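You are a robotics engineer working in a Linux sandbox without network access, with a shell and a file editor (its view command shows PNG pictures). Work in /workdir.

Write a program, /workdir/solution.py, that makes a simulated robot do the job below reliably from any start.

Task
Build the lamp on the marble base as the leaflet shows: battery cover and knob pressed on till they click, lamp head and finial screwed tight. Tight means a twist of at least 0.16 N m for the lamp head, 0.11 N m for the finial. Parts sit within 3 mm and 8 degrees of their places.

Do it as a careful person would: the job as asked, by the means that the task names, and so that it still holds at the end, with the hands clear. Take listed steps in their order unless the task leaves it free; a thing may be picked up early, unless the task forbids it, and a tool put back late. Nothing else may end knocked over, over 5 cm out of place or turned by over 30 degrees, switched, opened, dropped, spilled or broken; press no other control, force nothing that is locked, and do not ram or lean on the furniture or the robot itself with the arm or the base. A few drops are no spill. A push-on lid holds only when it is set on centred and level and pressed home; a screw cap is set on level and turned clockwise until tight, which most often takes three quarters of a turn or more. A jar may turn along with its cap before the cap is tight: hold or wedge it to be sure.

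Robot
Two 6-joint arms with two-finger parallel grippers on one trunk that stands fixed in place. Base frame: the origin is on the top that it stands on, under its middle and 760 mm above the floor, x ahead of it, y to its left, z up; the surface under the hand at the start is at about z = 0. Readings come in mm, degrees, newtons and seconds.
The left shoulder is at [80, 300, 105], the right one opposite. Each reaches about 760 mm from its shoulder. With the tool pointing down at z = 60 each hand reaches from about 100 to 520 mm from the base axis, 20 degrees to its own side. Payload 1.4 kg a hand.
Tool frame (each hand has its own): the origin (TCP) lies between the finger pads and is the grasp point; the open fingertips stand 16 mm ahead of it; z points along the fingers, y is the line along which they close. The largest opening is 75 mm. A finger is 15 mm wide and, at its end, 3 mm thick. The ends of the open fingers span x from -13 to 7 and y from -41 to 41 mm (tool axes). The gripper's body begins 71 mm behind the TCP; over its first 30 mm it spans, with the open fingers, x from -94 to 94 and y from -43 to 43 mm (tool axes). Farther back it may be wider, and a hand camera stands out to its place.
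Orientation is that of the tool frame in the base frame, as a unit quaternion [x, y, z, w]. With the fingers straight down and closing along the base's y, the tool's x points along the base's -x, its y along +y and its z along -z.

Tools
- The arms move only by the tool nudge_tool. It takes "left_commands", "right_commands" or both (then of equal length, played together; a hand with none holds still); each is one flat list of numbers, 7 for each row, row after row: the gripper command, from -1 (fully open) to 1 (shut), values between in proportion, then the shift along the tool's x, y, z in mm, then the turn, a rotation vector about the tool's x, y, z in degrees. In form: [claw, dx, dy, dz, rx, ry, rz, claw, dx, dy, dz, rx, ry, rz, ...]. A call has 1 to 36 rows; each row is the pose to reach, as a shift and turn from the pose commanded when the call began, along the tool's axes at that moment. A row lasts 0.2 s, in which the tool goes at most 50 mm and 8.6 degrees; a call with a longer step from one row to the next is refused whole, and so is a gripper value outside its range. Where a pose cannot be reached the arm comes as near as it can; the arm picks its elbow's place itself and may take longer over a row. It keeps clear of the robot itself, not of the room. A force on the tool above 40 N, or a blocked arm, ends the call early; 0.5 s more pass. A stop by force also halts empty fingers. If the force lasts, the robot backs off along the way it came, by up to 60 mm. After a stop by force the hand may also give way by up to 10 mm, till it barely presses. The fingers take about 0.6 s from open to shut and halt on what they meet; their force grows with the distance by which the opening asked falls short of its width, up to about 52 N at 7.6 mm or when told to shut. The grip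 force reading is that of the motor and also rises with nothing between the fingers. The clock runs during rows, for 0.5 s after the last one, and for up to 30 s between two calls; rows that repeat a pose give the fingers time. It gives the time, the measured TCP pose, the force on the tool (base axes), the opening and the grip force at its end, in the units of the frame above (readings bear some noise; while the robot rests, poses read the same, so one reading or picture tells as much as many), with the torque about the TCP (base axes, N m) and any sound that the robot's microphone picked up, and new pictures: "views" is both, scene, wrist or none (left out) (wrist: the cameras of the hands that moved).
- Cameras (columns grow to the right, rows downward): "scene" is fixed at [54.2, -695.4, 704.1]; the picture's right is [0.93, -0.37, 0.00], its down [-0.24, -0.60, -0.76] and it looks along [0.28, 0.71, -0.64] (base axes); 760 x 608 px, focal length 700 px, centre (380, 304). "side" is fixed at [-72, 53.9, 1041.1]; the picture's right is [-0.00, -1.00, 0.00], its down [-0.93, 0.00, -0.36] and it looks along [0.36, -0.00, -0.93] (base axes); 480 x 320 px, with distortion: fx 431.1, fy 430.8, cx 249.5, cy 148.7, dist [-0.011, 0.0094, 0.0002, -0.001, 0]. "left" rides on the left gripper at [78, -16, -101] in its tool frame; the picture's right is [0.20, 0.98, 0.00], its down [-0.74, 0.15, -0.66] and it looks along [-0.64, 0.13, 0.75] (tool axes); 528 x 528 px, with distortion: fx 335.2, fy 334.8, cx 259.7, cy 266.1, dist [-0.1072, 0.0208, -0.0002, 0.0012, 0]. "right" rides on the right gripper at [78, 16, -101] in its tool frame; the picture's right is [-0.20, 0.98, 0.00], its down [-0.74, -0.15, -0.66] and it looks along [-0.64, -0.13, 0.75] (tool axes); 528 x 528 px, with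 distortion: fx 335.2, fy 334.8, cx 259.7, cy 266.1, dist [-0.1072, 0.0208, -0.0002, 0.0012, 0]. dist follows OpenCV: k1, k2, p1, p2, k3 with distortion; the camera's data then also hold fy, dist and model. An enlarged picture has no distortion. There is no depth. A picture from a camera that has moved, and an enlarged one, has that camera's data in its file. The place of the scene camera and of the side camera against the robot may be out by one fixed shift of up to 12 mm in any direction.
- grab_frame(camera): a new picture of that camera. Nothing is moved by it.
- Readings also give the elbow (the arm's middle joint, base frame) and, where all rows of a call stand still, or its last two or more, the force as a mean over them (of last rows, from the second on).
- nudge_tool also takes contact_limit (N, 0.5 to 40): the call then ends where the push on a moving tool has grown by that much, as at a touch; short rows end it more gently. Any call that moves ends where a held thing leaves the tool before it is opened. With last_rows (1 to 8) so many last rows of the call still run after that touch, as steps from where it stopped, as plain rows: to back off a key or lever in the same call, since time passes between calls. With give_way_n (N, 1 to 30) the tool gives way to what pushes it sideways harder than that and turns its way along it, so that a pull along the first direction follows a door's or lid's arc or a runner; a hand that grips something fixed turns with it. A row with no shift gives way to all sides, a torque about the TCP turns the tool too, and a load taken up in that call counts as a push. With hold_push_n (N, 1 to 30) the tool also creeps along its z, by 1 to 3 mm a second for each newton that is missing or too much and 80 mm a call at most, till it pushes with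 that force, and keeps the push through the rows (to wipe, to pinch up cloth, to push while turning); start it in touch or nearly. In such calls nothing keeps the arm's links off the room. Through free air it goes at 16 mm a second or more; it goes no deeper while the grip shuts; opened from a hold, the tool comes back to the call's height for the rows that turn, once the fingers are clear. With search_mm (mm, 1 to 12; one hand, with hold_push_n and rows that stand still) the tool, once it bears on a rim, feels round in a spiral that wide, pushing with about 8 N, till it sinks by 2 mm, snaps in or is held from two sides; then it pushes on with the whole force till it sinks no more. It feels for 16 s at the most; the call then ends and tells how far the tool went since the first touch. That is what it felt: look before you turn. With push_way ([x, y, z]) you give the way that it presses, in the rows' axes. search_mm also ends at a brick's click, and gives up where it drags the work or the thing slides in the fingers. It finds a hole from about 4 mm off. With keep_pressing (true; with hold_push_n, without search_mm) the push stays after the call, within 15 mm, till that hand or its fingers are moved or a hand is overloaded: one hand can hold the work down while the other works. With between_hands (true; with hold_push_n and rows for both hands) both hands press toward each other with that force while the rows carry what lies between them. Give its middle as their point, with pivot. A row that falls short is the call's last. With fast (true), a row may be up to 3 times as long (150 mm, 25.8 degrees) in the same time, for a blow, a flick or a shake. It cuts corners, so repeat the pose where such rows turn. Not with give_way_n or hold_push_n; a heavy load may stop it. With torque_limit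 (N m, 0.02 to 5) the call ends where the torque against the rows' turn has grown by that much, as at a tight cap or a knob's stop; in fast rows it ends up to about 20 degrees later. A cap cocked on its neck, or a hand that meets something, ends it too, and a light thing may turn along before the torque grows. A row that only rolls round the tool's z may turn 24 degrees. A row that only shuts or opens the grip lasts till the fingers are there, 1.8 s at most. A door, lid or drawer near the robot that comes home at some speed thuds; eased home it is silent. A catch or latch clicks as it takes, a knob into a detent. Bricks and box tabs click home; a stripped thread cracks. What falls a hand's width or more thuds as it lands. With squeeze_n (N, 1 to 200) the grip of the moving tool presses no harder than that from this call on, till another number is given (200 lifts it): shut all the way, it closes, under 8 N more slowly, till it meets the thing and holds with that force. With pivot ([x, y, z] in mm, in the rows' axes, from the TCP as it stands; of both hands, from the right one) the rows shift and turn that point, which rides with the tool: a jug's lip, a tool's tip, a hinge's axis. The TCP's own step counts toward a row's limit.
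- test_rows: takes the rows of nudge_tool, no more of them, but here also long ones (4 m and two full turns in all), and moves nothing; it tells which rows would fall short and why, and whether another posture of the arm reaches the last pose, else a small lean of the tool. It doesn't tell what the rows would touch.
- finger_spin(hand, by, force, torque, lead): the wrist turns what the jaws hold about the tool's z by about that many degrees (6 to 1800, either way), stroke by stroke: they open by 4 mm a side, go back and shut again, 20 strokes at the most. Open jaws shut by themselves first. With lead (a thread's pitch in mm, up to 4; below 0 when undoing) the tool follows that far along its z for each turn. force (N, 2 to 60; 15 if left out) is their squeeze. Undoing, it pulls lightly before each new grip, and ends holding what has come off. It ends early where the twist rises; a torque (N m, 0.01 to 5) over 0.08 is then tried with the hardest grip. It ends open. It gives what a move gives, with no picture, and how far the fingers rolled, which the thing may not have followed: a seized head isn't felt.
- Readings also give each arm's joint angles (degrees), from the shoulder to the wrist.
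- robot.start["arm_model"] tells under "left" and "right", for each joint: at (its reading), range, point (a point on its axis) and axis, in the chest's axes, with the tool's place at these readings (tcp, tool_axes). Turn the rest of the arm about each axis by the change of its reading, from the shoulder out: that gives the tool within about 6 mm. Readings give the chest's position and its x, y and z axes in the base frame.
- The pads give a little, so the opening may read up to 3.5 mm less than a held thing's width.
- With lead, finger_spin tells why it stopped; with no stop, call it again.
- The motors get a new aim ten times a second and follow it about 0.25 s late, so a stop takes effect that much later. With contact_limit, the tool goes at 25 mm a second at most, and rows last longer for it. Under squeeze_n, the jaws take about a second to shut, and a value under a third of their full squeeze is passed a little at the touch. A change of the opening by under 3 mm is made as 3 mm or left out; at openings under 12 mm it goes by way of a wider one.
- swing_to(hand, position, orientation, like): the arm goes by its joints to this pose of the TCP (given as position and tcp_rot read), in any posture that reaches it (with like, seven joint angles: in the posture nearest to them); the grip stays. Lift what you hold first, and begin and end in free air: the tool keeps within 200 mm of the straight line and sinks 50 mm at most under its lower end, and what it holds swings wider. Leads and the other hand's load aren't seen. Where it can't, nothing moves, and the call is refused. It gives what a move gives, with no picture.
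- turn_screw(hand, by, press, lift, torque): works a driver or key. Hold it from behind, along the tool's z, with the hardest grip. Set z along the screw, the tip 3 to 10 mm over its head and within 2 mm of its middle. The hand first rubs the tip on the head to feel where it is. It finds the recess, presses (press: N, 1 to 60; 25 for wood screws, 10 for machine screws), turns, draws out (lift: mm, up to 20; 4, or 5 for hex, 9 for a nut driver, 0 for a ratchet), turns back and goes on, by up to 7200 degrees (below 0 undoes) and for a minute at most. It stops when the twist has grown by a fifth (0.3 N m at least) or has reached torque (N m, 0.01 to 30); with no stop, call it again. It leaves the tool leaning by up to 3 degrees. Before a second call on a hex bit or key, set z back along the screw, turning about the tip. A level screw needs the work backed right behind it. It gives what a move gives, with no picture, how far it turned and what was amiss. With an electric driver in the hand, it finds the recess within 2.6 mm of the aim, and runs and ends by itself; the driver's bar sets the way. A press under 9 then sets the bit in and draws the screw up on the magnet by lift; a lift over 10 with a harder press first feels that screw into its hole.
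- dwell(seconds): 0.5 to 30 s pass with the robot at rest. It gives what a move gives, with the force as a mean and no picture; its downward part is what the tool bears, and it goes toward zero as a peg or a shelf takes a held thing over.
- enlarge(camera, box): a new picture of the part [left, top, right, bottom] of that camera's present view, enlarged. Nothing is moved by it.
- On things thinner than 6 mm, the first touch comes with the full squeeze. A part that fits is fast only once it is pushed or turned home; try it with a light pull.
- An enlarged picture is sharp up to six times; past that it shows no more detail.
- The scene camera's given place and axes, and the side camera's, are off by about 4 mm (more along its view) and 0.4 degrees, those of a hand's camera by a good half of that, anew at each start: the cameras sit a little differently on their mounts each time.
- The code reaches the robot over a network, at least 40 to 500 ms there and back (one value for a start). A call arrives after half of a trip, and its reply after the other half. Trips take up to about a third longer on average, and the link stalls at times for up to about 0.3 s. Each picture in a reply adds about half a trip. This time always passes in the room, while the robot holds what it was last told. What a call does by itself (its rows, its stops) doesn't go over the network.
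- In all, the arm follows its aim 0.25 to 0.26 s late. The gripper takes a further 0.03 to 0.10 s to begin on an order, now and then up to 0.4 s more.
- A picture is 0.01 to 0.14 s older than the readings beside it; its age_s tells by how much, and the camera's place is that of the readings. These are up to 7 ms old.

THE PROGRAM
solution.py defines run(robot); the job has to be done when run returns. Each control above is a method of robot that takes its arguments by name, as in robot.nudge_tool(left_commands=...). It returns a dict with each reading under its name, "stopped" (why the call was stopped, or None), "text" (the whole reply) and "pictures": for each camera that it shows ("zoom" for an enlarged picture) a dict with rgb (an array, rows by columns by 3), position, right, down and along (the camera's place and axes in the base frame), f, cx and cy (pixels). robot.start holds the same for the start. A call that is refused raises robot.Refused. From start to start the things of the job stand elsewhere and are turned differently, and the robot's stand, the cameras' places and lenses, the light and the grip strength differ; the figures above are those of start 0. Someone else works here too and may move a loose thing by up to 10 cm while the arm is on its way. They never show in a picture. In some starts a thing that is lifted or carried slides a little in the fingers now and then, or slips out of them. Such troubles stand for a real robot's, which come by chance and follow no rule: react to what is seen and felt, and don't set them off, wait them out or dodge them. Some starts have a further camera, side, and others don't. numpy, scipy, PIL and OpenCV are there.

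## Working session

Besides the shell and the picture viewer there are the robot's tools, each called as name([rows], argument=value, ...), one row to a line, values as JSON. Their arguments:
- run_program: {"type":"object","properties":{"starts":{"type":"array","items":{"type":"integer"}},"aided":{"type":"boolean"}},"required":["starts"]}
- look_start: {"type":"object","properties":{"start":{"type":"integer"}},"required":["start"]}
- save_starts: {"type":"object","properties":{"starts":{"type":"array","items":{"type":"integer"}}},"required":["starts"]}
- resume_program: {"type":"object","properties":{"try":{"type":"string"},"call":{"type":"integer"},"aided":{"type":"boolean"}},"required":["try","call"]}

Start 0 reads:
time_s: 0.0
left_position: [397.9, 293.3, 112.6]
left_tcp_rot: [-0.002, 1.0, -0.006, -0.004]
left_wrist_force: [0.2, 0.3, 0.3]
left_torque: [0.0, -0.02, 0.01]
left_opening: 75.0
left_grip_force: 0.0
left_joint angles: [0.7, 25.1, 0.0, 76.8, 78.7, 89.3, 0.9]
left_elbow: [191.9, 297.9, 344.0]
right_position: [397.4, -293.7, 121.2]
right_tcp_rot: [0.002, 1.0, 0.006, -0.011]
right_wrist_force: [0.5, -0.1, 0.0]
right_torque: [0.0, 0.0, 0.01]
right_opening: 75.0
right_grip_force: 0.1
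right_joint angles: [0.6, 25.9, 0.0, 73.9, 81.5, 89.3, 0.8]
right_elbow: [194.7, -299.0, 342.0]
chest position: [-0.0, 0.2, 104.9]
chest axes: [[1.0, 0.0, 0.0], [0.0, 1.0, 0.0], [0.0, 0.0, 1.0]]
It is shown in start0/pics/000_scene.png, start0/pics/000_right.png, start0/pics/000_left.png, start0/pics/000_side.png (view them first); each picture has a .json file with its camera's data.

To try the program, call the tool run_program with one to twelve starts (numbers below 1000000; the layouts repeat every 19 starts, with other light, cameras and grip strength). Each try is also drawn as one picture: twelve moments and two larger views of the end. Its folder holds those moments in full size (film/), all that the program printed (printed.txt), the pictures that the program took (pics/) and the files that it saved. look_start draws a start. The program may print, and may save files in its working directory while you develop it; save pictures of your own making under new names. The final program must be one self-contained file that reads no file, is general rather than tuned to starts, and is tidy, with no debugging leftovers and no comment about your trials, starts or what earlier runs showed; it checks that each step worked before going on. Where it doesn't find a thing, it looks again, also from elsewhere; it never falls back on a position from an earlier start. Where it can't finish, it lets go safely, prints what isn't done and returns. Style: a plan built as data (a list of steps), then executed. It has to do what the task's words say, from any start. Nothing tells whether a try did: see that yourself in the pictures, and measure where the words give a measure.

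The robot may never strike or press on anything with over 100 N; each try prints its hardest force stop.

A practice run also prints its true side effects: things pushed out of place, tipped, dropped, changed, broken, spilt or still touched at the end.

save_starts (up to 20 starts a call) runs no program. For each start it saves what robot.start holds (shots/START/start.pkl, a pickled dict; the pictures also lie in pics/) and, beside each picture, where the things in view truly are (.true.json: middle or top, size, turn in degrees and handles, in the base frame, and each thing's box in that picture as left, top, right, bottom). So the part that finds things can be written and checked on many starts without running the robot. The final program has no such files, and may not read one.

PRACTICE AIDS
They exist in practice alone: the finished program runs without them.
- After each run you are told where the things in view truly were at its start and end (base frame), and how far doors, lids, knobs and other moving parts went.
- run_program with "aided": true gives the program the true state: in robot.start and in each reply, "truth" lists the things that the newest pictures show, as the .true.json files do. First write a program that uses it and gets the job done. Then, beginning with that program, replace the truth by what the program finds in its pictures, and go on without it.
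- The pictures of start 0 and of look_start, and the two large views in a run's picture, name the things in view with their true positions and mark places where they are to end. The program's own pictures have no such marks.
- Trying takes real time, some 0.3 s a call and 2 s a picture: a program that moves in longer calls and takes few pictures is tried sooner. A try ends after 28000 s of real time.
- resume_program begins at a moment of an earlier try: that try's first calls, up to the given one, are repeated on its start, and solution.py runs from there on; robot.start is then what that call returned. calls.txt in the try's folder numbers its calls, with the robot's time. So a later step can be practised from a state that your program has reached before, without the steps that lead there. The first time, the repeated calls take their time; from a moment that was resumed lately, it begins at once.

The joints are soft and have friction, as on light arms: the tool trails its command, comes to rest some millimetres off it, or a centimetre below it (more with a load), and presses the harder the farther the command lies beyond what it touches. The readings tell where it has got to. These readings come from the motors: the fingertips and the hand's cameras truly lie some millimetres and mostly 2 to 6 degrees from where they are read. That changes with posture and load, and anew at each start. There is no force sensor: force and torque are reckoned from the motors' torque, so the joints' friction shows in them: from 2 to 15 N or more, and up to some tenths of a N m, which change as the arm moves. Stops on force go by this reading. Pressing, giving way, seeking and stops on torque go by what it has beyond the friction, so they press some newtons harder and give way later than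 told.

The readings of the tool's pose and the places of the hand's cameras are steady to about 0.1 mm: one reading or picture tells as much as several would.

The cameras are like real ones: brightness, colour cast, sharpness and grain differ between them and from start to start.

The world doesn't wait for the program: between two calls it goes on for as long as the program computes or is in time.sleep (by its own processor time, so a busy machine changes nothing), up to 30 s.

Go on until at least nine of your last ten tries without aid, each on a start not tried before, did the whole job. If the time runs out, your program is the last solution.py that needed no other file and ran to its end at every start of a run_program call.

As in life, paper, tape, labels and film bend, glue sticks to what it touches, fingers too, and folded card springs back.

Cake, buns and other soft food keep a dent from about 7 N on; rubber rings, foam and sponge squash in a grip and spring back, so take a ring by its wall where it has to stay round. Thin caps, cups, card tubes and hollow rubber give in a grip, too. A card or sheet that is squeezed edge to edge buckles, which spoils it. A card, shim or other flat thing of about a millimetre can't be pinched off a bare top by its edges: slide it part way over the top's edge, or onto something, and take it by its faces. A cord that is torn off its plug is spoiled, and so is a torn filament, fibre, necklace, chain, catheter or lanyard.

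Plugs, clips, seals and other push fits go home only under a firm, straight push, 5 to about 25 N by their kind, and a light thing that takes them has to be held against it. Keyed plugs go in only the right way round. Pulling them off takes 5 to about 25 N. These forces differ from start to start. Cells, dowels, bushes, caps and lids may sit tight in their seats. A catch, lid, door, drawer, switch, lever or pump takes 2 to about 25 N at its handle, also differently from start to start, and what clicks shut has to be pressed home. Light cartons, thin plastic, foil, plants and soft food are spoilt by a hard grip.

```bash
cd /workdir; ls -laR . | head -60; cat start0/pics/*.json; nproc; free -g; python3 -c "import cv2, numpy, scipy; print(cv2.__version__, numpy.__version__, scipy.__version__)"
```

```text
.:
total 16
drwxr-xr-x  4 agent agent 4096 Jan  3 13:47 .
drwxr-xr-x 22 root  root  4096 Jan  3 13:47 ..
drwxr-xr-x  2 agent agent 4096 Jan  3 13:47 pics
drwxr-xr-x  3 agent agent 4096 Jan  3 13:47 start0

./pics:
total 8
drwxr-xr-x 2 agent agent 4096 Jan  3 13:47 .
drwxr-xr-x 4 agent agent 4096 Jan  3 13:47 ..

./start0:
total 12
drwxr-xr-x 3 agent agent 4096 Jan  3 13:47 .
drwxr-xr-x 4 agent agent 4096 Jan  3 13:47 ..
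drwxr-xr-x 2 agent agent 4096 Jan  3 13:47 pics

./start0/pics:
total 1536
drwxr-xr-x 2 agent agent   4096 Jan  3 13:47 .
drwxr-xr-x 3 agent agent   4096 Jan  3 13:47 ..
-rw-r--r-- 1 agent agent    272 Jan  1  1970 000_left.json
-rw-r--r-- 1 agent agent 300837 Jan  1  1970 000_left.png
-rw-r--r-- 1 agent agent    273 Jan  1  1970 000_right.json
-rw-r--r-- 1 agent agent 355443 Jan  1  1970 000_right.png
-rw-r--r-- 1 agent agent    195 Jan  1  1970 000_scene.json
-rw-r--r-- 1 agent agent 623742 Jan  1  1970 000_scene.png
-rw-r--r-- 1 agent agent    270 Jan  1  1970 000_side.json
-rw-r--r-- 1 agent agent 261776 Jan  1  1970 000_side.png
{"position": [319.9, 278.8, 214.6], "right": [-0.2061, 0.9784, -0.01], "down": [0.7443, 0.1635, 0.6476], "along": [0.6353, 0.1261, -0.762], "f": 335.2, "cx": 259.7, "cy": 266.1, "fy": 334.8, "dist": [-0.1072, 0.0208, -0.0002, 0.0012, 0], "model": "radial", "age_s": 0.038}{"position": [320.3, -279.4, 223.4], "right": [0.208, 0.9781, 0.0074], "down": [0.753, -0.165, 0.6369], "along": [0.6243, -0.1269, -0.7709], "f": 335.2, "cx": 259.7, "cy": 266.1, "fy": 334.8, "dist": [-0.1072, 0.0208, -0.0002, 0.0012, 0], "model": "radial", "age_s": 0.025}{"position": [54.2, -695.4, 704.1], "right": [0.9289, -0.3704, 0.0], "down": [-0.2386, -0.5984, -0.7649], "along": [0.2833, 0.7104, -0.6442], "f": 699.8, "cx": 380.0, "cy": 304.0, "age_s": 0.038}{"position": [-72.0, 53.9, 1041.1], "right": [-0.0047, -1.0, 0.0], "down": [-0.9337, 0.0044, -0.3581], "along": [0.3581, -0.0017, -0.9337], "f": 431.1, "cx": 249.5, "cy": 148.7, "fy": 430.8, "dist": [-0.011, 0.0094, 0.0002, -0.001, 0], "model": "radial", "age_s": 0.048}2
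               total        used        free      shared  buff/cache   available
Mem:               3           0           3           0           0           3
Swap:              0           0           0
4.12.0 2.3.5 1.16.1
```

View /workdir/start0/pics/000_scene.png

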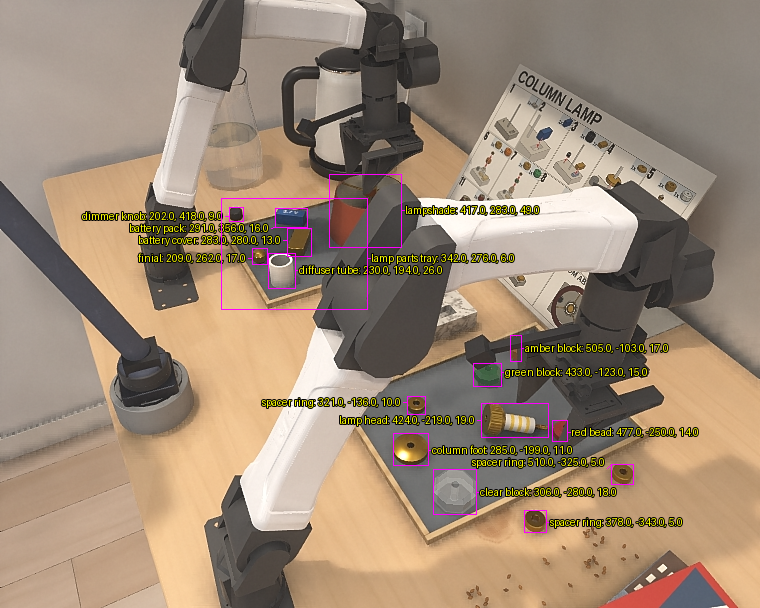

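View /workdir/start0/pics/000_right.png

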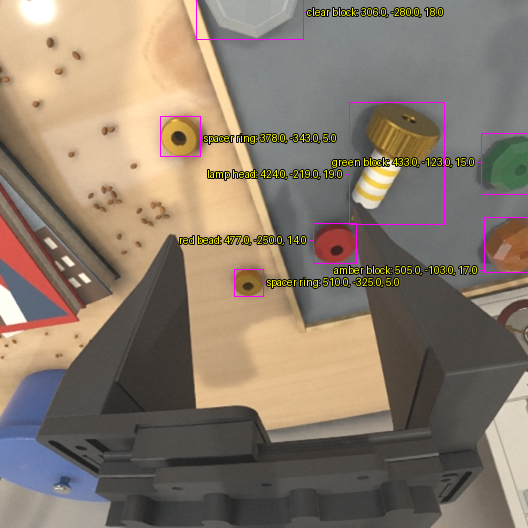

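View /workdir/start0/pics/000_left.png

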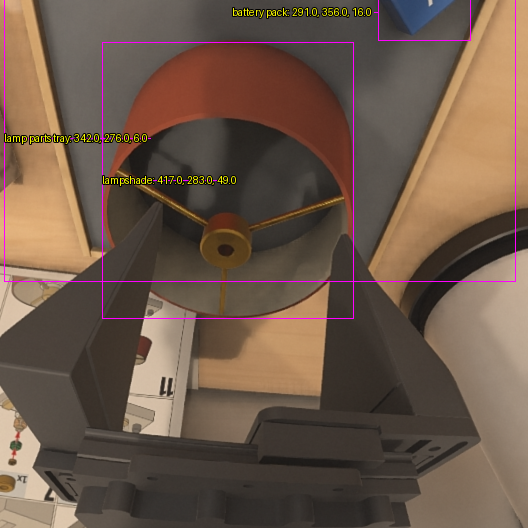

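View /workdir/start0/pics/000_side.png

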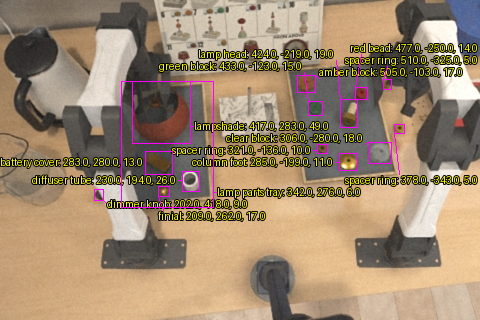

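save_starts(starts=[0,1,2,3,4,5,6,7,8,9,10,11,12,13,14,15,16,17,18])

```text
shots/0: start.pkl, pics/000_scene.true.json, pics/000_right.true.json, pics/000_left.true.json, pics/000_side.true.json
shots/1: start.pkl, pics/000_scene.true.json, pics/000_right.true.json, pics/000_left.true.json, pics/000_side.true.json
shots/2: start.pkl, pics/000_scene.true.json, pics/000_right.true.json, pics/000_left.true.json, pics/000_side.true.json
shots/3: start.pkl, pics/000_scene.true.json, pics/000_right.true.json, pics/000_left.true.json, pics/000_side.true.json
shots/4: start.pkl, pics/000_scene.true.json, pics/000_right.true.json, pics/000_left.true.json, pics/000_side.true.json
shots/5: start.pkl, pics/000_scene.true.json, pics/000_right.true.json, pics/000_left.true.json, pics/000_side.true.json
shots/6: start.pkl, pics/000_scene.true.json, pics/000_right.true.json, pics/000_left.true.json, pics/000_side.true.json
shots/7: start.pkl, pics/000_scene.true.json, pics/000_right.true.json, pics/000_left.true.json, pics/000_side.true.json
shots/8: start.pkl, pics/000_scene.true.json, pics/000_right.true.json, pics/000_left.true.json, pics/000_side.true.json
shots/9: start.pkl, pics/000_scene.true.json, pics/000_right.true.json, pics/000_left.true.json, pics/000_side.true.json
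shots/10: start.pkl, pics/000_scene.true.json, pics/000_right.true.json, pics/000_left.true.json, pics/000_side.true.json
shots/11: start.pkl, pics/000_scene.true.json, pics/000_right.true.json, pics/000_left.true.json, pics/000_side.true.json
shots/12: start.pkl, pics/000_scene.true.json, pics/000_right.true.json, pics/000_left.true.json, pics/000_side.true.json
shots/13: start.pkl, pics/000_scene.true.json, pics/000_right.true.json, pics/000_left.true.json, pics/000_side.true.json
shots/14: start.pkl, pics/000_scene.true.json, pics/000_right.true.json, pics/000_left.true.json, pics/000_side.true.json
shots/15: start.pkl, pics/000_scene.true.json, pics/000_right.true.json, pics/000_left.true.json, pics/000_side.true.json
shots/16: start.pkl, pics/000_scene.true.json, pics/000_right.true.json, pics/000_left.true.json, pics/000_side.true.json
shots/17: start.pkl, pics/000_scene.true.json, pics/000_right.true.json, pics/000_left.true.json, pics/000_side.true.json
shots/18: start.pkl, pics/000_scene.true.json, pics/000_right.true.json, pics/000_left.true.json, pics/000_side.true.json
```

```bash
cd /workdir; ls -R shots/0; cat shots/0/pics/*.true.json; python3 -c "
import pickle, numpy as np
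d=pickle.load(open('shots/0/start.pkl','rb'))
for k,v in d.items():
    if k=='pictures':
        for c,p in v.items():
            print(c,{a:(b.shape if a=='rgb' else b) for a,b in p.items()})
    else: print(k,':',v)
"
```

```text
shots/0:
pics
start.pkl

shots/0/pics:
000_left.json
000_left.png
000_left.true.json
000_right.json
000_right.png
000_right.true.json
000_scene.json
000_scene.png
000_scene.true.json
000_side.json
000_side.png
000_side.true.json
{"time_s": 0.0, "things": [{"name": "column foot", "centre": [285.0, -199.0, 11.0], "size": [44.0, 44.0, 12.0], "yaw": -108.0, "tilt": 0, "foot_top_z": [5.0, 17.0]}, {"name": "clear block", "centre": [306.0, -280.0, 18.0], "size": [52.0, 52.0, 26.0], "yaw": -95.0, "tilt": 0, "foot_top_z": [5.0, 31.0]}, {"name": "spacer ring", "centre": [321.0, -136.0, 10.0], "size": [24.0, 24.0, 10.0], "yaw": -129.0, "tilt": 0, "foot_top_z": [5.0, 15.0]}, {"name": "amber block", "centre": [505.0, -103.0, 17.0], "size": [46.0, 46.0, 24.0], "yaw": -84.0, "tilt": 0, "foot_top_z": [5.0, 29.0]}, {"name": "spacer ring", "centre": [378.0, -343.0, 5.0], "size": [24.0, 24.0, 10.0], "yaw": 149.0, "tilt": 0, "foot_top_z": [0.0, 10.0]}, {"name": "green block", "centre": [433.0, -123.0, 15.0], "size": [38.0, 38.0, 20.0], "yaw": 26.0, "tilt": 0, "foot_top_z": [5.0, 25.0]}, {"name": "spacer ring", "centre": [510.0, -325.0, 5.0], "size": [24.0, 24.0, 10.0], "yaw": 60.0, "tilt": 0, "foot_top_z": [0.0, 10.0]}, {"name": "red bead", "centre": [477.0, -250.0, 14.0], "size": [32.0, 32.0, 18.0], "yaw": 95.0, "tilt": 0, "foot_top_z": [5.0, 23.0]}, {"name": "battery pack", "centre": [291.0, 356.0, 16.0], "size": [20.0, 52.0, 22.0], "yaw": -123.0, "tilt": 0, "foot_top_z": [5.0, 27.0], "box": [378, -15, 470, 40]}, {"name": "diffuser tube", "centre": [230.0, 194.0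, 26.0], "size": [38.0, 38.0, 42.0], "yaw": -84.0, "tilt": 0, "foot_top_z": [5.0, 47.0]}, {"name": "lampshade", "centre": [417.0, 283.0, 49.0], "size": [150.0, 150.0, 87.0], "yaw": -84.0, "tilt": 0, "foot_top_z": [5.0, 92.0], "box": [102, 42, 353, 318]}, {"name": "battery cover", "centre": [283.0, 280.0, 13.0], "size": [29.0, 61.0, 16.0], "yaw": 151.0, "tilt": 0, "foot_top_z": [5.0, 21.0]}, {"name": "dimmer knob", "centre": [202.0, 418.0, 9.0], "size": [24.0, 24.0, 17.0], "yaw": -60.0, "tilt": 0, "foot_top_z": [0.0, 17.0]}, {"name": "lamp head", "centre": [424.0, -219.0, 19.0], "size": [40.0, 40.0, 82.0], "yaw": -23.0, "tilt": 102, "foot_top_z": [-9.0, 47.0]}, {"name": "finial", "centre": [209.0, 262.0, 17.0], "size": [23.0, 23.0, 23.0], "yaw": -108.0, "tilt": 0, "foot_top_z": [5.0, 28.0]}, {"name": "lamp parts tray", "centre": [342.0, 276.0, 6.0], "size": [240.0, 330.0, 11.0], "yaw": -84.0, "tilt": 0, "foot_top_z": [0.0, 11.0], "box": [4, -6, 515, 281]}]}{"time_s": 0.0, "things": [{"name": "column foot", "centre": [285.0, -199.0, 11.0], "size": [44.0, 44.0, 12.0], "yaw": -108.0, "tilt": 0, "foot_top_z": [5.0, 17.0]}, {"name": "clear block", "centre": [306.0, -280.0, 18.0], "size": [52.0, 52.0, 26.0], "yaw": -95.0, "tilt": 0, "foot_top_z": [5.0, 31.0], "box": [196, -17, 303, 39]}, {"name": "spacer ring", "centre": [321.0, -136.0, 10.0], "size": [24.0, 24.0, 10.0], "yaw": -129.0, "tilt": 0, "foot_top_z": [5.0, 15.0]}, {"name": "amber block", "centre": [505.0, -103.0, 17.0], "size": [46.0, 46.0, 24.0], "yaw": -84.0, "tilt": 0, "foot_top_z": [5.0, 29.0], "box": [484, 217, 545, 272]}, {"name": "spacer ring", "centre": [378.0, -343.0, 5.0], "size": [24.0, 24.0, 10.0], "yaw": 149.0, "tilt": 0, "foot_top_z": [0.0, 10.0], "box": [160, 116, 200, 156]}, {"name": "green block", "centre":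 [433.0, -123.0, 15.0], "size": [38.0, 38.0, 20.0], "yaw": 26.0, "tilt": 0, "foot_top_z": [5.0, 25.0], "box": [481, 133, 543, 194]}, {"name": "spacer ring", "centre": [510.0, -325.0, 5.0], "size": [24.0, 24.0, 10.0], "yaw": 60.0, "tilt": 0, "foot_top_z": [0.0, 10.0], "box": [234, 269, 263, 296]}, {"name": "red bead", "centre": [477.0, -250.0, 14.0], "size": [32.0, 32.0, 18.0], "yaw": 95.0, "tilt": 0, "foot_top_z": [5.0, 23.0], "box": [313, 223, 356, 263]}, {"name": "battery pack", "centre": [291.0, 356.0, 16.0], "size": [20.0, 52.0, 22.0], "yaw": -123.0, "tilt": 0, "foot_top_z": [5.0, 27.0]}, {"name": "diffuser tube", "centre": [230.0, 194.0, 26.0], "size": [38.0, 38.0, 42.0], "yaw": -84.0, "tilt": 0, "foot_top_z": [5.0, 47.0]}, {"name": "lampshade", "centre": [417.0, 283.0, 49.0], "size": [150.0, 150.0, 87.0], "yaw": -84.0, "tilt": 0, "foot_top_z": [5.0, 92.0]}, {"name": "battery cover", "centre": [283.0, 280.0, 13.0], "size": [29.0, 61.0, 16.0], "yaw": 151.0, "tilt": 0, "foot_top_z": [5.0, 21.0]}, {"name": "dimmer knob", "centre": [202.0, 418.0, 9.0], "size": [24.0, 24.0, 17.0], "yaw": -60.0, "tilt": 0, "foot_top_z": [0.0, 17.0]}, {"name": "lamp head", "centre": [424.0, -219.0, 19.0], "size": [40.0, 40.0, 82.0], "yaw": -23.0, "tilt": 102, "foot_top_z": [-9.0, 47.0], "box": [349, 102, 444, 224]}, {"name": "finial", "centre": [209.0, 262.0, 17.0], "size": [23.0, 23.0, 23.0], "yaw": -108.0, "tilt": 0, "foot_top_z": [5.0, 28.0]}, {"name": "lamp parts tray", "centre": [342.0, 276.0, 6.0], "size": [240.0, 330.0, 11.0], "yaw": -84.0, "tilt": 0, "foot_top_z": [0.0, 11.0]}]}{"time_s": 0.0, "things": [{"name": "column foot", "centre": [285.0, -199.0, 11.0], "size": [44.0, 44.0, 12.0], "yaw": -108.0, "tilt": 0, "foot_top_z": [5.0, 17.0], "box": [393, 433, 428, 465]}, {"name": "clear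 block", "centre": [306.0, -280.0, 18.0], "size": [52.0, 52.0, 26.0], "yaw": -95.0, "tilt": 0, "foot_top_z": [5.0, 31.0], "box": [433, 469, 476, 514]}, {"name": "spacer ring", "centre": [321.0, -136.0, 10.0], "size": [24.0, 24.0, 10.0], "yaw": -129.0, "tilt": 0, "foot_top_z": [5.0, 15.0], "box": [407, 396, 425, 414]}, {"name": "amber block", "centre": [505.0, -103.0, 17.0], "size": [46.0, 46.0, 24.0], "yaw": -84.0, "tilt": 0, "foot_top_z": [5.0, 29.0], "box": [510, 335, 521, 361]}, {"name": "spacer ring", "centre": [378.0, -343.0, 5.0], "size": [24.0, 24.0, 10.0], "yaw": 149.0, "tilt": 0, "foot_top_z": [0.0, 10.0], "box": [524, 510, 546, 532]}, {"name": "green block", "centre": [433.0, -123.0, 15.0], "size": [38.0, 38.0, 20.0], "yaw": 26.0, "tilt": 0, "foot_top_z": [5.0, 25.0], "box": [473, 363, 501, 386]}, {"name": "spacer ring", "centre": [510.0, -325.0, 5.0], "size": [24.0, 24.0, 10.0], "yaw": 60.0, "tilt": 0, "foot_top_z": [0.0, 10.0], "box": [611, 464, 633, 484]}, {"name": "red bead", "centre": [477.0, -250.0, 14.0], "size": [32.0, 32.0, 18.0], "yaw": 95.0, "tilt": 0, "foot_top_z": [5.0, 23.0], "box": [552, 420, 567, 441]}, {"name": "battery pack", "centre": [291.0, 356.0, 16.0], "size": [20.0, 52.0, 22.0], "yaw": -123.0, "tilt": 0, "foot_top_z": [5.0, 27.0], "box": [275, 208, 307, 227]}, {"name": "diffuser tube", "centre": [230.0, 194.0, 26.0], "size": [38.0, 38.0, 42.0], "yaw": -84.0, "tilt": 0, "foot_top_z": [5.0, 47.0], "box": [268, 253, 295, 288]}, {"name": "lampshade", "centre": [417.0, 283.0, 49.0], "size": [150.0, 150.0, 87.0], "yaw": -84.0, "tilt": 0, "foot_top_z": [5.0, 92.0], "box": [329, 174, 401, 247]}, {"name": "battery cover", "centre": [283.0, 280.0, 13.0], "size": [29.0, 61.0, 16.0], "yaw": 151.0, "tilt": 0, "foot_top_z": [5.0, 21.0], "box": [287, 228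, 311, 256]}, {"name": "dimmer knob", "centre": [202.0, 418.0, 9.0], "size": [24.0, 24.0, 17.0], "yaw": -60.0, "tilt": 0, "foot_top_z": [0.0, 17.0], "box": [229, 207, 243, 221]}, {"name": "lamp head", "centre": [424.0, -219.0, 19.0], "size": [40.0, 40.0, 82.0], "yaw": -23.0, "tilt": 102, "foot_top_z": [-9.0, 47.0], "box": [481, 403, 548, 437]}, {"name": "finial", "centre": [209.0, 262.0, 17.0], "size": [23.0, 23.0, 23.0], "yaw": -108.0, "tilt": 0, "foot_top_z": [5.0, 28.0], "box": [252, 248, 267, 264]}, {"name": "lamp parts tray", "centre": [342.0, 276.0, 6.0], "size": [240.0, 330.0, 11.0], "yaw": -84.0, "tilt": 0, "foot_top_z": [0.0, 11.0], "box": [221, 198, 367, 309]}]}{"time_s": 0.0, "things": [{"name": "column foot", "centre": [285.0, -199.0, 11.0], "size": [44.0, 44.0, 12.0], "yaw": -108.0, "tilt": 0, "foot_top_z": [5.0, 17.0], "box": [339, 153, 357, 170]}, {"name": "clear block", "centre": [306.0, -280.0, 18.0], "size": [52.0, 52.0, 26.0], "yaw": -95.0, "tilt": 0, "foot_top_z": [5.0, 31.0], "box": [369, 142, 391, 163]}, {"name": "spacer ring", "centre": [321.0, -136.0, 10.0], "size": [24.0, 24.0, 10.0], "yaw": -129.0, "tilt": 0, "foot_top_z": [5.0, 15.0], "box": [317, 144, 327, 153]}, {"name": "amber block", "centre": [505.0, -103.0, 17.0], "size": [46.0, 46.0, 24.0], "yaw": -84.0, "tilt": 0, "foot_top_z": [5.0, 29.0], "box": [297, 75, 315, 92]}, {"name": "spacer ring", "centre": [378.0, -343.0, 5.0], "size": [24.0, 24.0, 10.0], "yaw": 149.0, "tilt": 0, "foot_top_z": [0.0, 10.0], "box": [394, 124, 404, 133]}, {"name": "green block", "centre": [433.0, -123.0, 15.0], "size": [38.0, 38.0, 20.0], "yaw": 26.0, "tilt": 0, "foot_top_z": [5.0, 25.0], "box": [308, 101, 322, 115]}, {"name": "spacer ring", "centre": [510.0, -325.0, 5.0], "size": [24.0, 24.0, 10.0], "yaw": 60.0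, "tilt": 0, "foot_top_z": [0.0, 10.0], "box": [383, 79, 391, 89]}, {"name": "red bead", "centre": [477.0, -250.0, 14.0], "size": [32.0, 32.0, 18.0], "yaw": 95.0, "tilt": 0, "foot_top_z": [5.0, 23.0], "box": [355, 87, 367, 99]}, {"name": "battery pack", "centre": [291.0, 356.0, 16.0], "size": [20.0, 52.0, 22.0], "yaw": -123.0, "tilt": 0, "foot_top_z": [5.0, 27.0]}, {"name": "diffuser tube", "centre": [230.0, 194.0, 26.0], "size": [38.0, 38.0, 42.0], "yaw": -84.0, "tilt": 0, "foot_top_z": [5.0, 47.0], "box": [182, 171, 199, 191]}, {"name": "lampshade", "centre": [417.0, 283.0, 49.0], "size": [150.0, 150.0, 87.0], "yaw": -84.0, "tilt": 0, "foot_top_z": [5.0, 92.0], "box": [132, 81, 190, 143]}, {"name": "battery cover", "centre": [283.0, 280.0, 13.0], "size": [29.0, 61.0, 16.0], "yaw": 151.0, "tilt": 0, "foot_top_z": [5.0, 21.0], "box": [145, 151, 172, 174]}, {"name": "dimmer knob", "centre": [202.0, 418.0, 9.0], "size": [24.0, 24.0, 17.0], "yaw": -60.0, "tilt": 0, "foot_top_z": [0.0, 17.0], "box": [94, 189, 103, 200]}, {"name": "lamp head", "centre": [424.0, -219.0, 19.0], "size": [40.0, 40.0, 82.0], "yaw": -23.0, "tilt": 102, "foot_top_z": [-9.0, 47.0], "box": [340, 99, 357, 127]}, {"name": "finial", "centre": [209.0, 262.0, 17.0], "size": [23.0, 23.0, 23.0], "yaw": -108.0, "tilt": 0, "foot_top_z": [5.0, 28.0], "box": [158, 186, 169, 196]}, {"name": "lamp parts tray", "centre": [342.0, 276.0, 6.0], "size": [240.0, 330.0, 11.0], "yaw": -84.0, "tilt": 0, "foot_top_z": [0.0, 11.0], "box": [121, 81, 213, 207]}]}stopped : None
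text : time_s: 0.0
left_position: [397.9, 293.3, 112.6]
left_tcp_rot: [-0.002, 1.0, -0.006, -0.004]
left_wrist_force: [0.2, 0.3, 0.3]
left_torque: [0.0, -0.02, 0.01]
left_opening: 75.0
left_grip_force: 0.0
left_joint angles: [0.7, 25.1, 0.0, 76.8, 78.7, 89.3, 0.9]
left_elbow: [191.9, 297.9, 344.0]
right_position: [397.4, -293.7, 121.2]
right_tcp_rot: [0.002, 1.0, 0.006, -0.011]
right_wrist_force: [0.5, -0.1, 0.0]
right_torque: [0.0, 0.0, 0.01]
right_opening: 75.0
right_grip_force: 0.1
right_joint angles: [0.6, 25.9, 0.0, 73.9, 81.5, 89.3, 0.8]
right_elbow: [194.7, -299.0, 342.0]
chest position: [-0.0, 0.2, 104.9]
chest axes: [[1.0, 0.0, 0.0], [0.0, 1.0, 0.0], [0.0, 0.0, 1.0]]
time_s : 0.0
left_position : [397.9, 293.3, 112.6]
left_tcp_rot : [-0.002, 1.0, -0.006, -0.004]
left_wrist_force : [0.2, 0.3, 0.3]
left_torque : [0.0, -0.02, 0.01]
left_opening : 75.0
left_grip_force : 0.0
left_joint angles : [0.7, 25.1, 0.0, 76.8, 78.7, 89.3, 0.9]
left_elbow : [191.9, 297.9, 344.0]
right_position : [397.4, -293.7, 121.2]
right_tcp_rot : [0.002, 1.0, 0.006, -0.011]
right_wrist_force : [0.5, -0.1, 0.0]
right_torque : [0.0, 0.0, 0.01]
right_opening : 75.0
right_grip_force : 0.1
right_joint angles : [0.6, 25.9, 0.0, 73.9, 81.5, 89.3, 0.8]
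right_elbow : [194.7, -299.0, 342.0]
chest position : [-0.0, 0.2, 104.9]
chest axes : [[1.0, 0.0, 0.0], [0.0, 1.0, 0.0], [0.0, 0.0, 1.0]]
scene {'position': array([  54.2, -695.4,  704.1]), 'right': array([ 0.9289, -0.3704,  0.    ]), 'down': array([-0.2386, -0.5984, -0.7649]), 'along': array([ 0.2833,  0.7104, -0.6442]), 'f': 699.8, 'cx': 380.0, 'cy': 304.0, 'age_s': 0.038, 'rgb': (608, 760, 3)}
right {'position': array([ 320.3, -279.4,  223.4]), 'right': array([0.208 , 0.9781, 0.0074]), 'down': array([ 0.753 , -0.165 ,  0.6369]), 'along': array([ 0.6243, -0.1269, -0.7709]), 'f': 335.2, 'cx': 259.7, 'cy': 266.1, 'fy': 334.8, 'dist': array([-0.1072,  0.0208, -0.0002,  0.0012,  0.    ]), 'model': 'radial', 'age_s': 0.025, 'rgb': (528, 528, 3)}
left {'position': array([319.9, 278.8, 214.6]), 'right': array([-0.2061,  0.9784, -0.01  ]), 'down': array([0.7443, 0.1635, 0.6476]), 'along': array([ 0.6353,  0.1261, -0.762 ]), 'f': 335.2, 'cx': 259.7, 'cy': 266.1, 'fy': 334.8, 'dist': array([-0.1072,  0.0208, -0.0002,  0.0012,  0.    ]), 'model': 'radial', 'age_s': 0.038, 'rgb': (528, 528, 3)}
side {'position': array([ -72. ,   53.9, 1041.1]), 'right': array([-0.0047, -1.    ,  0.    ]), 'down': array([-0.9337,  0.0044, -0.3581]), 'along': array([ 0.3581, -0.0017, -0.9337]), 'f': 431.1, 'cx': 249.5, 'cy': 148.7, 'fy': 430.8, 'dist': array([-0.011 ,  0.0094,  0.0002, -0.001 ,  0.    ]), 'model': 'radial', 'age_s': 0.048, 'rgb': (320, 480, 3)}
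arm_model : {'left': {'at': [0.66, 25.08, 0.0, 76.75, 78.66, 89.29, 0.89], 'range': [[-148.0, 173.0], [-88.0, 118.0], [0.0, 0.0], [2.0, 175.0], [-88.0, 88.0], [2.0, 178.0], [-118.0, 118.0]], 'point': [[60.0, 300.0, -40.9], [80.0, 299.7, 0.0], [80.0, 299.7, 0.0], [191.9, 298.5, 239.1], [444.0, 295.5, 247.6], [482.8, 295.1, 173.3], [443.0, 295.1, 138.3]], 'axis': [[0.0, 0.0, -1.0], [0.0115, 0.9999, 0.0], [0.0, 0.0, 0.0], [0.0115, 0.9999, 0.0], [0.0115, 0.9999, 0.0], [0.9999, -0.0115, -0.0085], [0.0087, 0.0123, 0.9999]], 'slides': [False, False, False, False, False, False, False], 'tcp': [397.9, 293.4, 7.7], 'tool_axes': [[-1.0, -0.0039, 0.0087], [-0.004, 0.9999, -0.0122], [-0.0087, -0.0123, -0.9999]]}, 'right': {'at': [0.62, 25.93, 0.0, 73.86, 81.52, 89.25, 0.85], 'range': [[-148.0, 173.0], [-88.0, 118.0], [0.0, 0.0], [2.0, 175.0], [-88.0, 88.0], [2.0, 178.0], [-118.0, 118.0]], 'point': [[60.0, -300.0, -40.9], [80.0, -299.8, 0.0], [80.0, -299.8, 0.0], [195.4, -298.5, 237.5], [447.0, -295.8, 255.0], [484.8, -295.4, 180.1], [444.5, -295.4, 145.7]], 'axis': [[0.0, 0.0, 1.0], [-0.0108, 0.9999, 0.0], [0.0, 0.0, 0.0], [-0.0108, 0.9999, 0.0], [-0.0108, 0.9999, 0.0], [-0.9997, -0.0108, 0.0228], [-0.0229, 0.0128, -0.9997]], 'slides': [False, False, False, False, False, False, False], 'tcp': [397.5, -293.5, 15.8], 'tool_axes': [[-0.9997, 0.004, 0.023], [0.0042, 0.9999, 0.0127], [-0.0229, 0.0128, -0.9997]]}}
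```

View /workdir/shots/0/pics/000_scene.png

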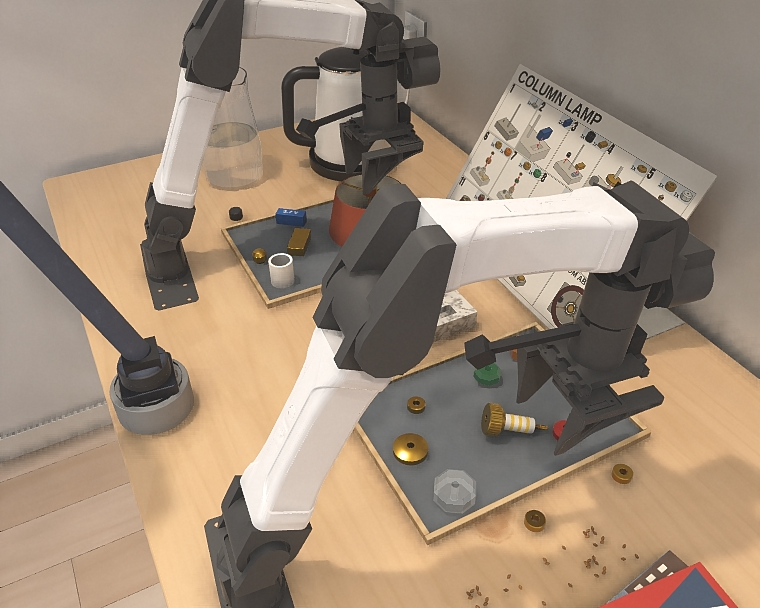

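```bash
cd /workdir; mkdir -p dev; cat > dev/mont.py <<'E'
import sys, cv2, numpy as np
def mont(files, cols, out, scale=1.0, labels=None):
    ims=[cv2.imread(f) if isinstance(f,str) else f for f in files]
    ims=[cv2.resize(i,None,fx=scale,fy=scale,interpolation=cv2.INTER_AREA if scale<1 else cv2.INTER_CUBIC) for i in ims]
    h=max(i.shape[0] for i in ims); w=max(i.shape[1] for i in ims)
    rows=(len(ims)+cols-1)//cols
    M=np.zeros((rows*h,cols*w,3),np.uint8)
    for k,i in enumerate(ims):
        r,c=divmod(k,cols); M[r*h:r*h+i.shape[0],c*w:c*w+i.shape[1]]=i
        if labels: cv2.putText(M,str(labels[k]),(c*w+4,r*h+18),0,0.55,(0,0,0),3); cv2.putText(M,str(labels[k]),(c*w+4,r*h+18),0,0.55,(0,255,255),1)
    cv2.imwrite(out,M)
if __name__=='__main__':
    import os
    out=sys.argv[1]; cols=int(sys.argv[2]); sc=float(sys.argv[3]); fs=sys.argv[4:]
    mont(fs,cols,out,sc,[os.path.basename(f) for f in fs])
E
python3 - <<'E'
import sys; sys.path.insert(0,'dev')
from mont import mont
import os
mont([f'shots/{i}/pics/000_scene.png' for i in range(0,9)],3,'dev/m1.png',0.85,list(range(9)))
mont([f'shots/{i}/pics/000_scene.png' for i in range(9,19)],4,'dev/m2.png',0.65,list(range(9,19)))
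mont([f'shots/{i}/pics/000_side.png' for i in range(19)],4,'dev/m3.png',1,list(range(19)))
E
```

```text
(no output)
```

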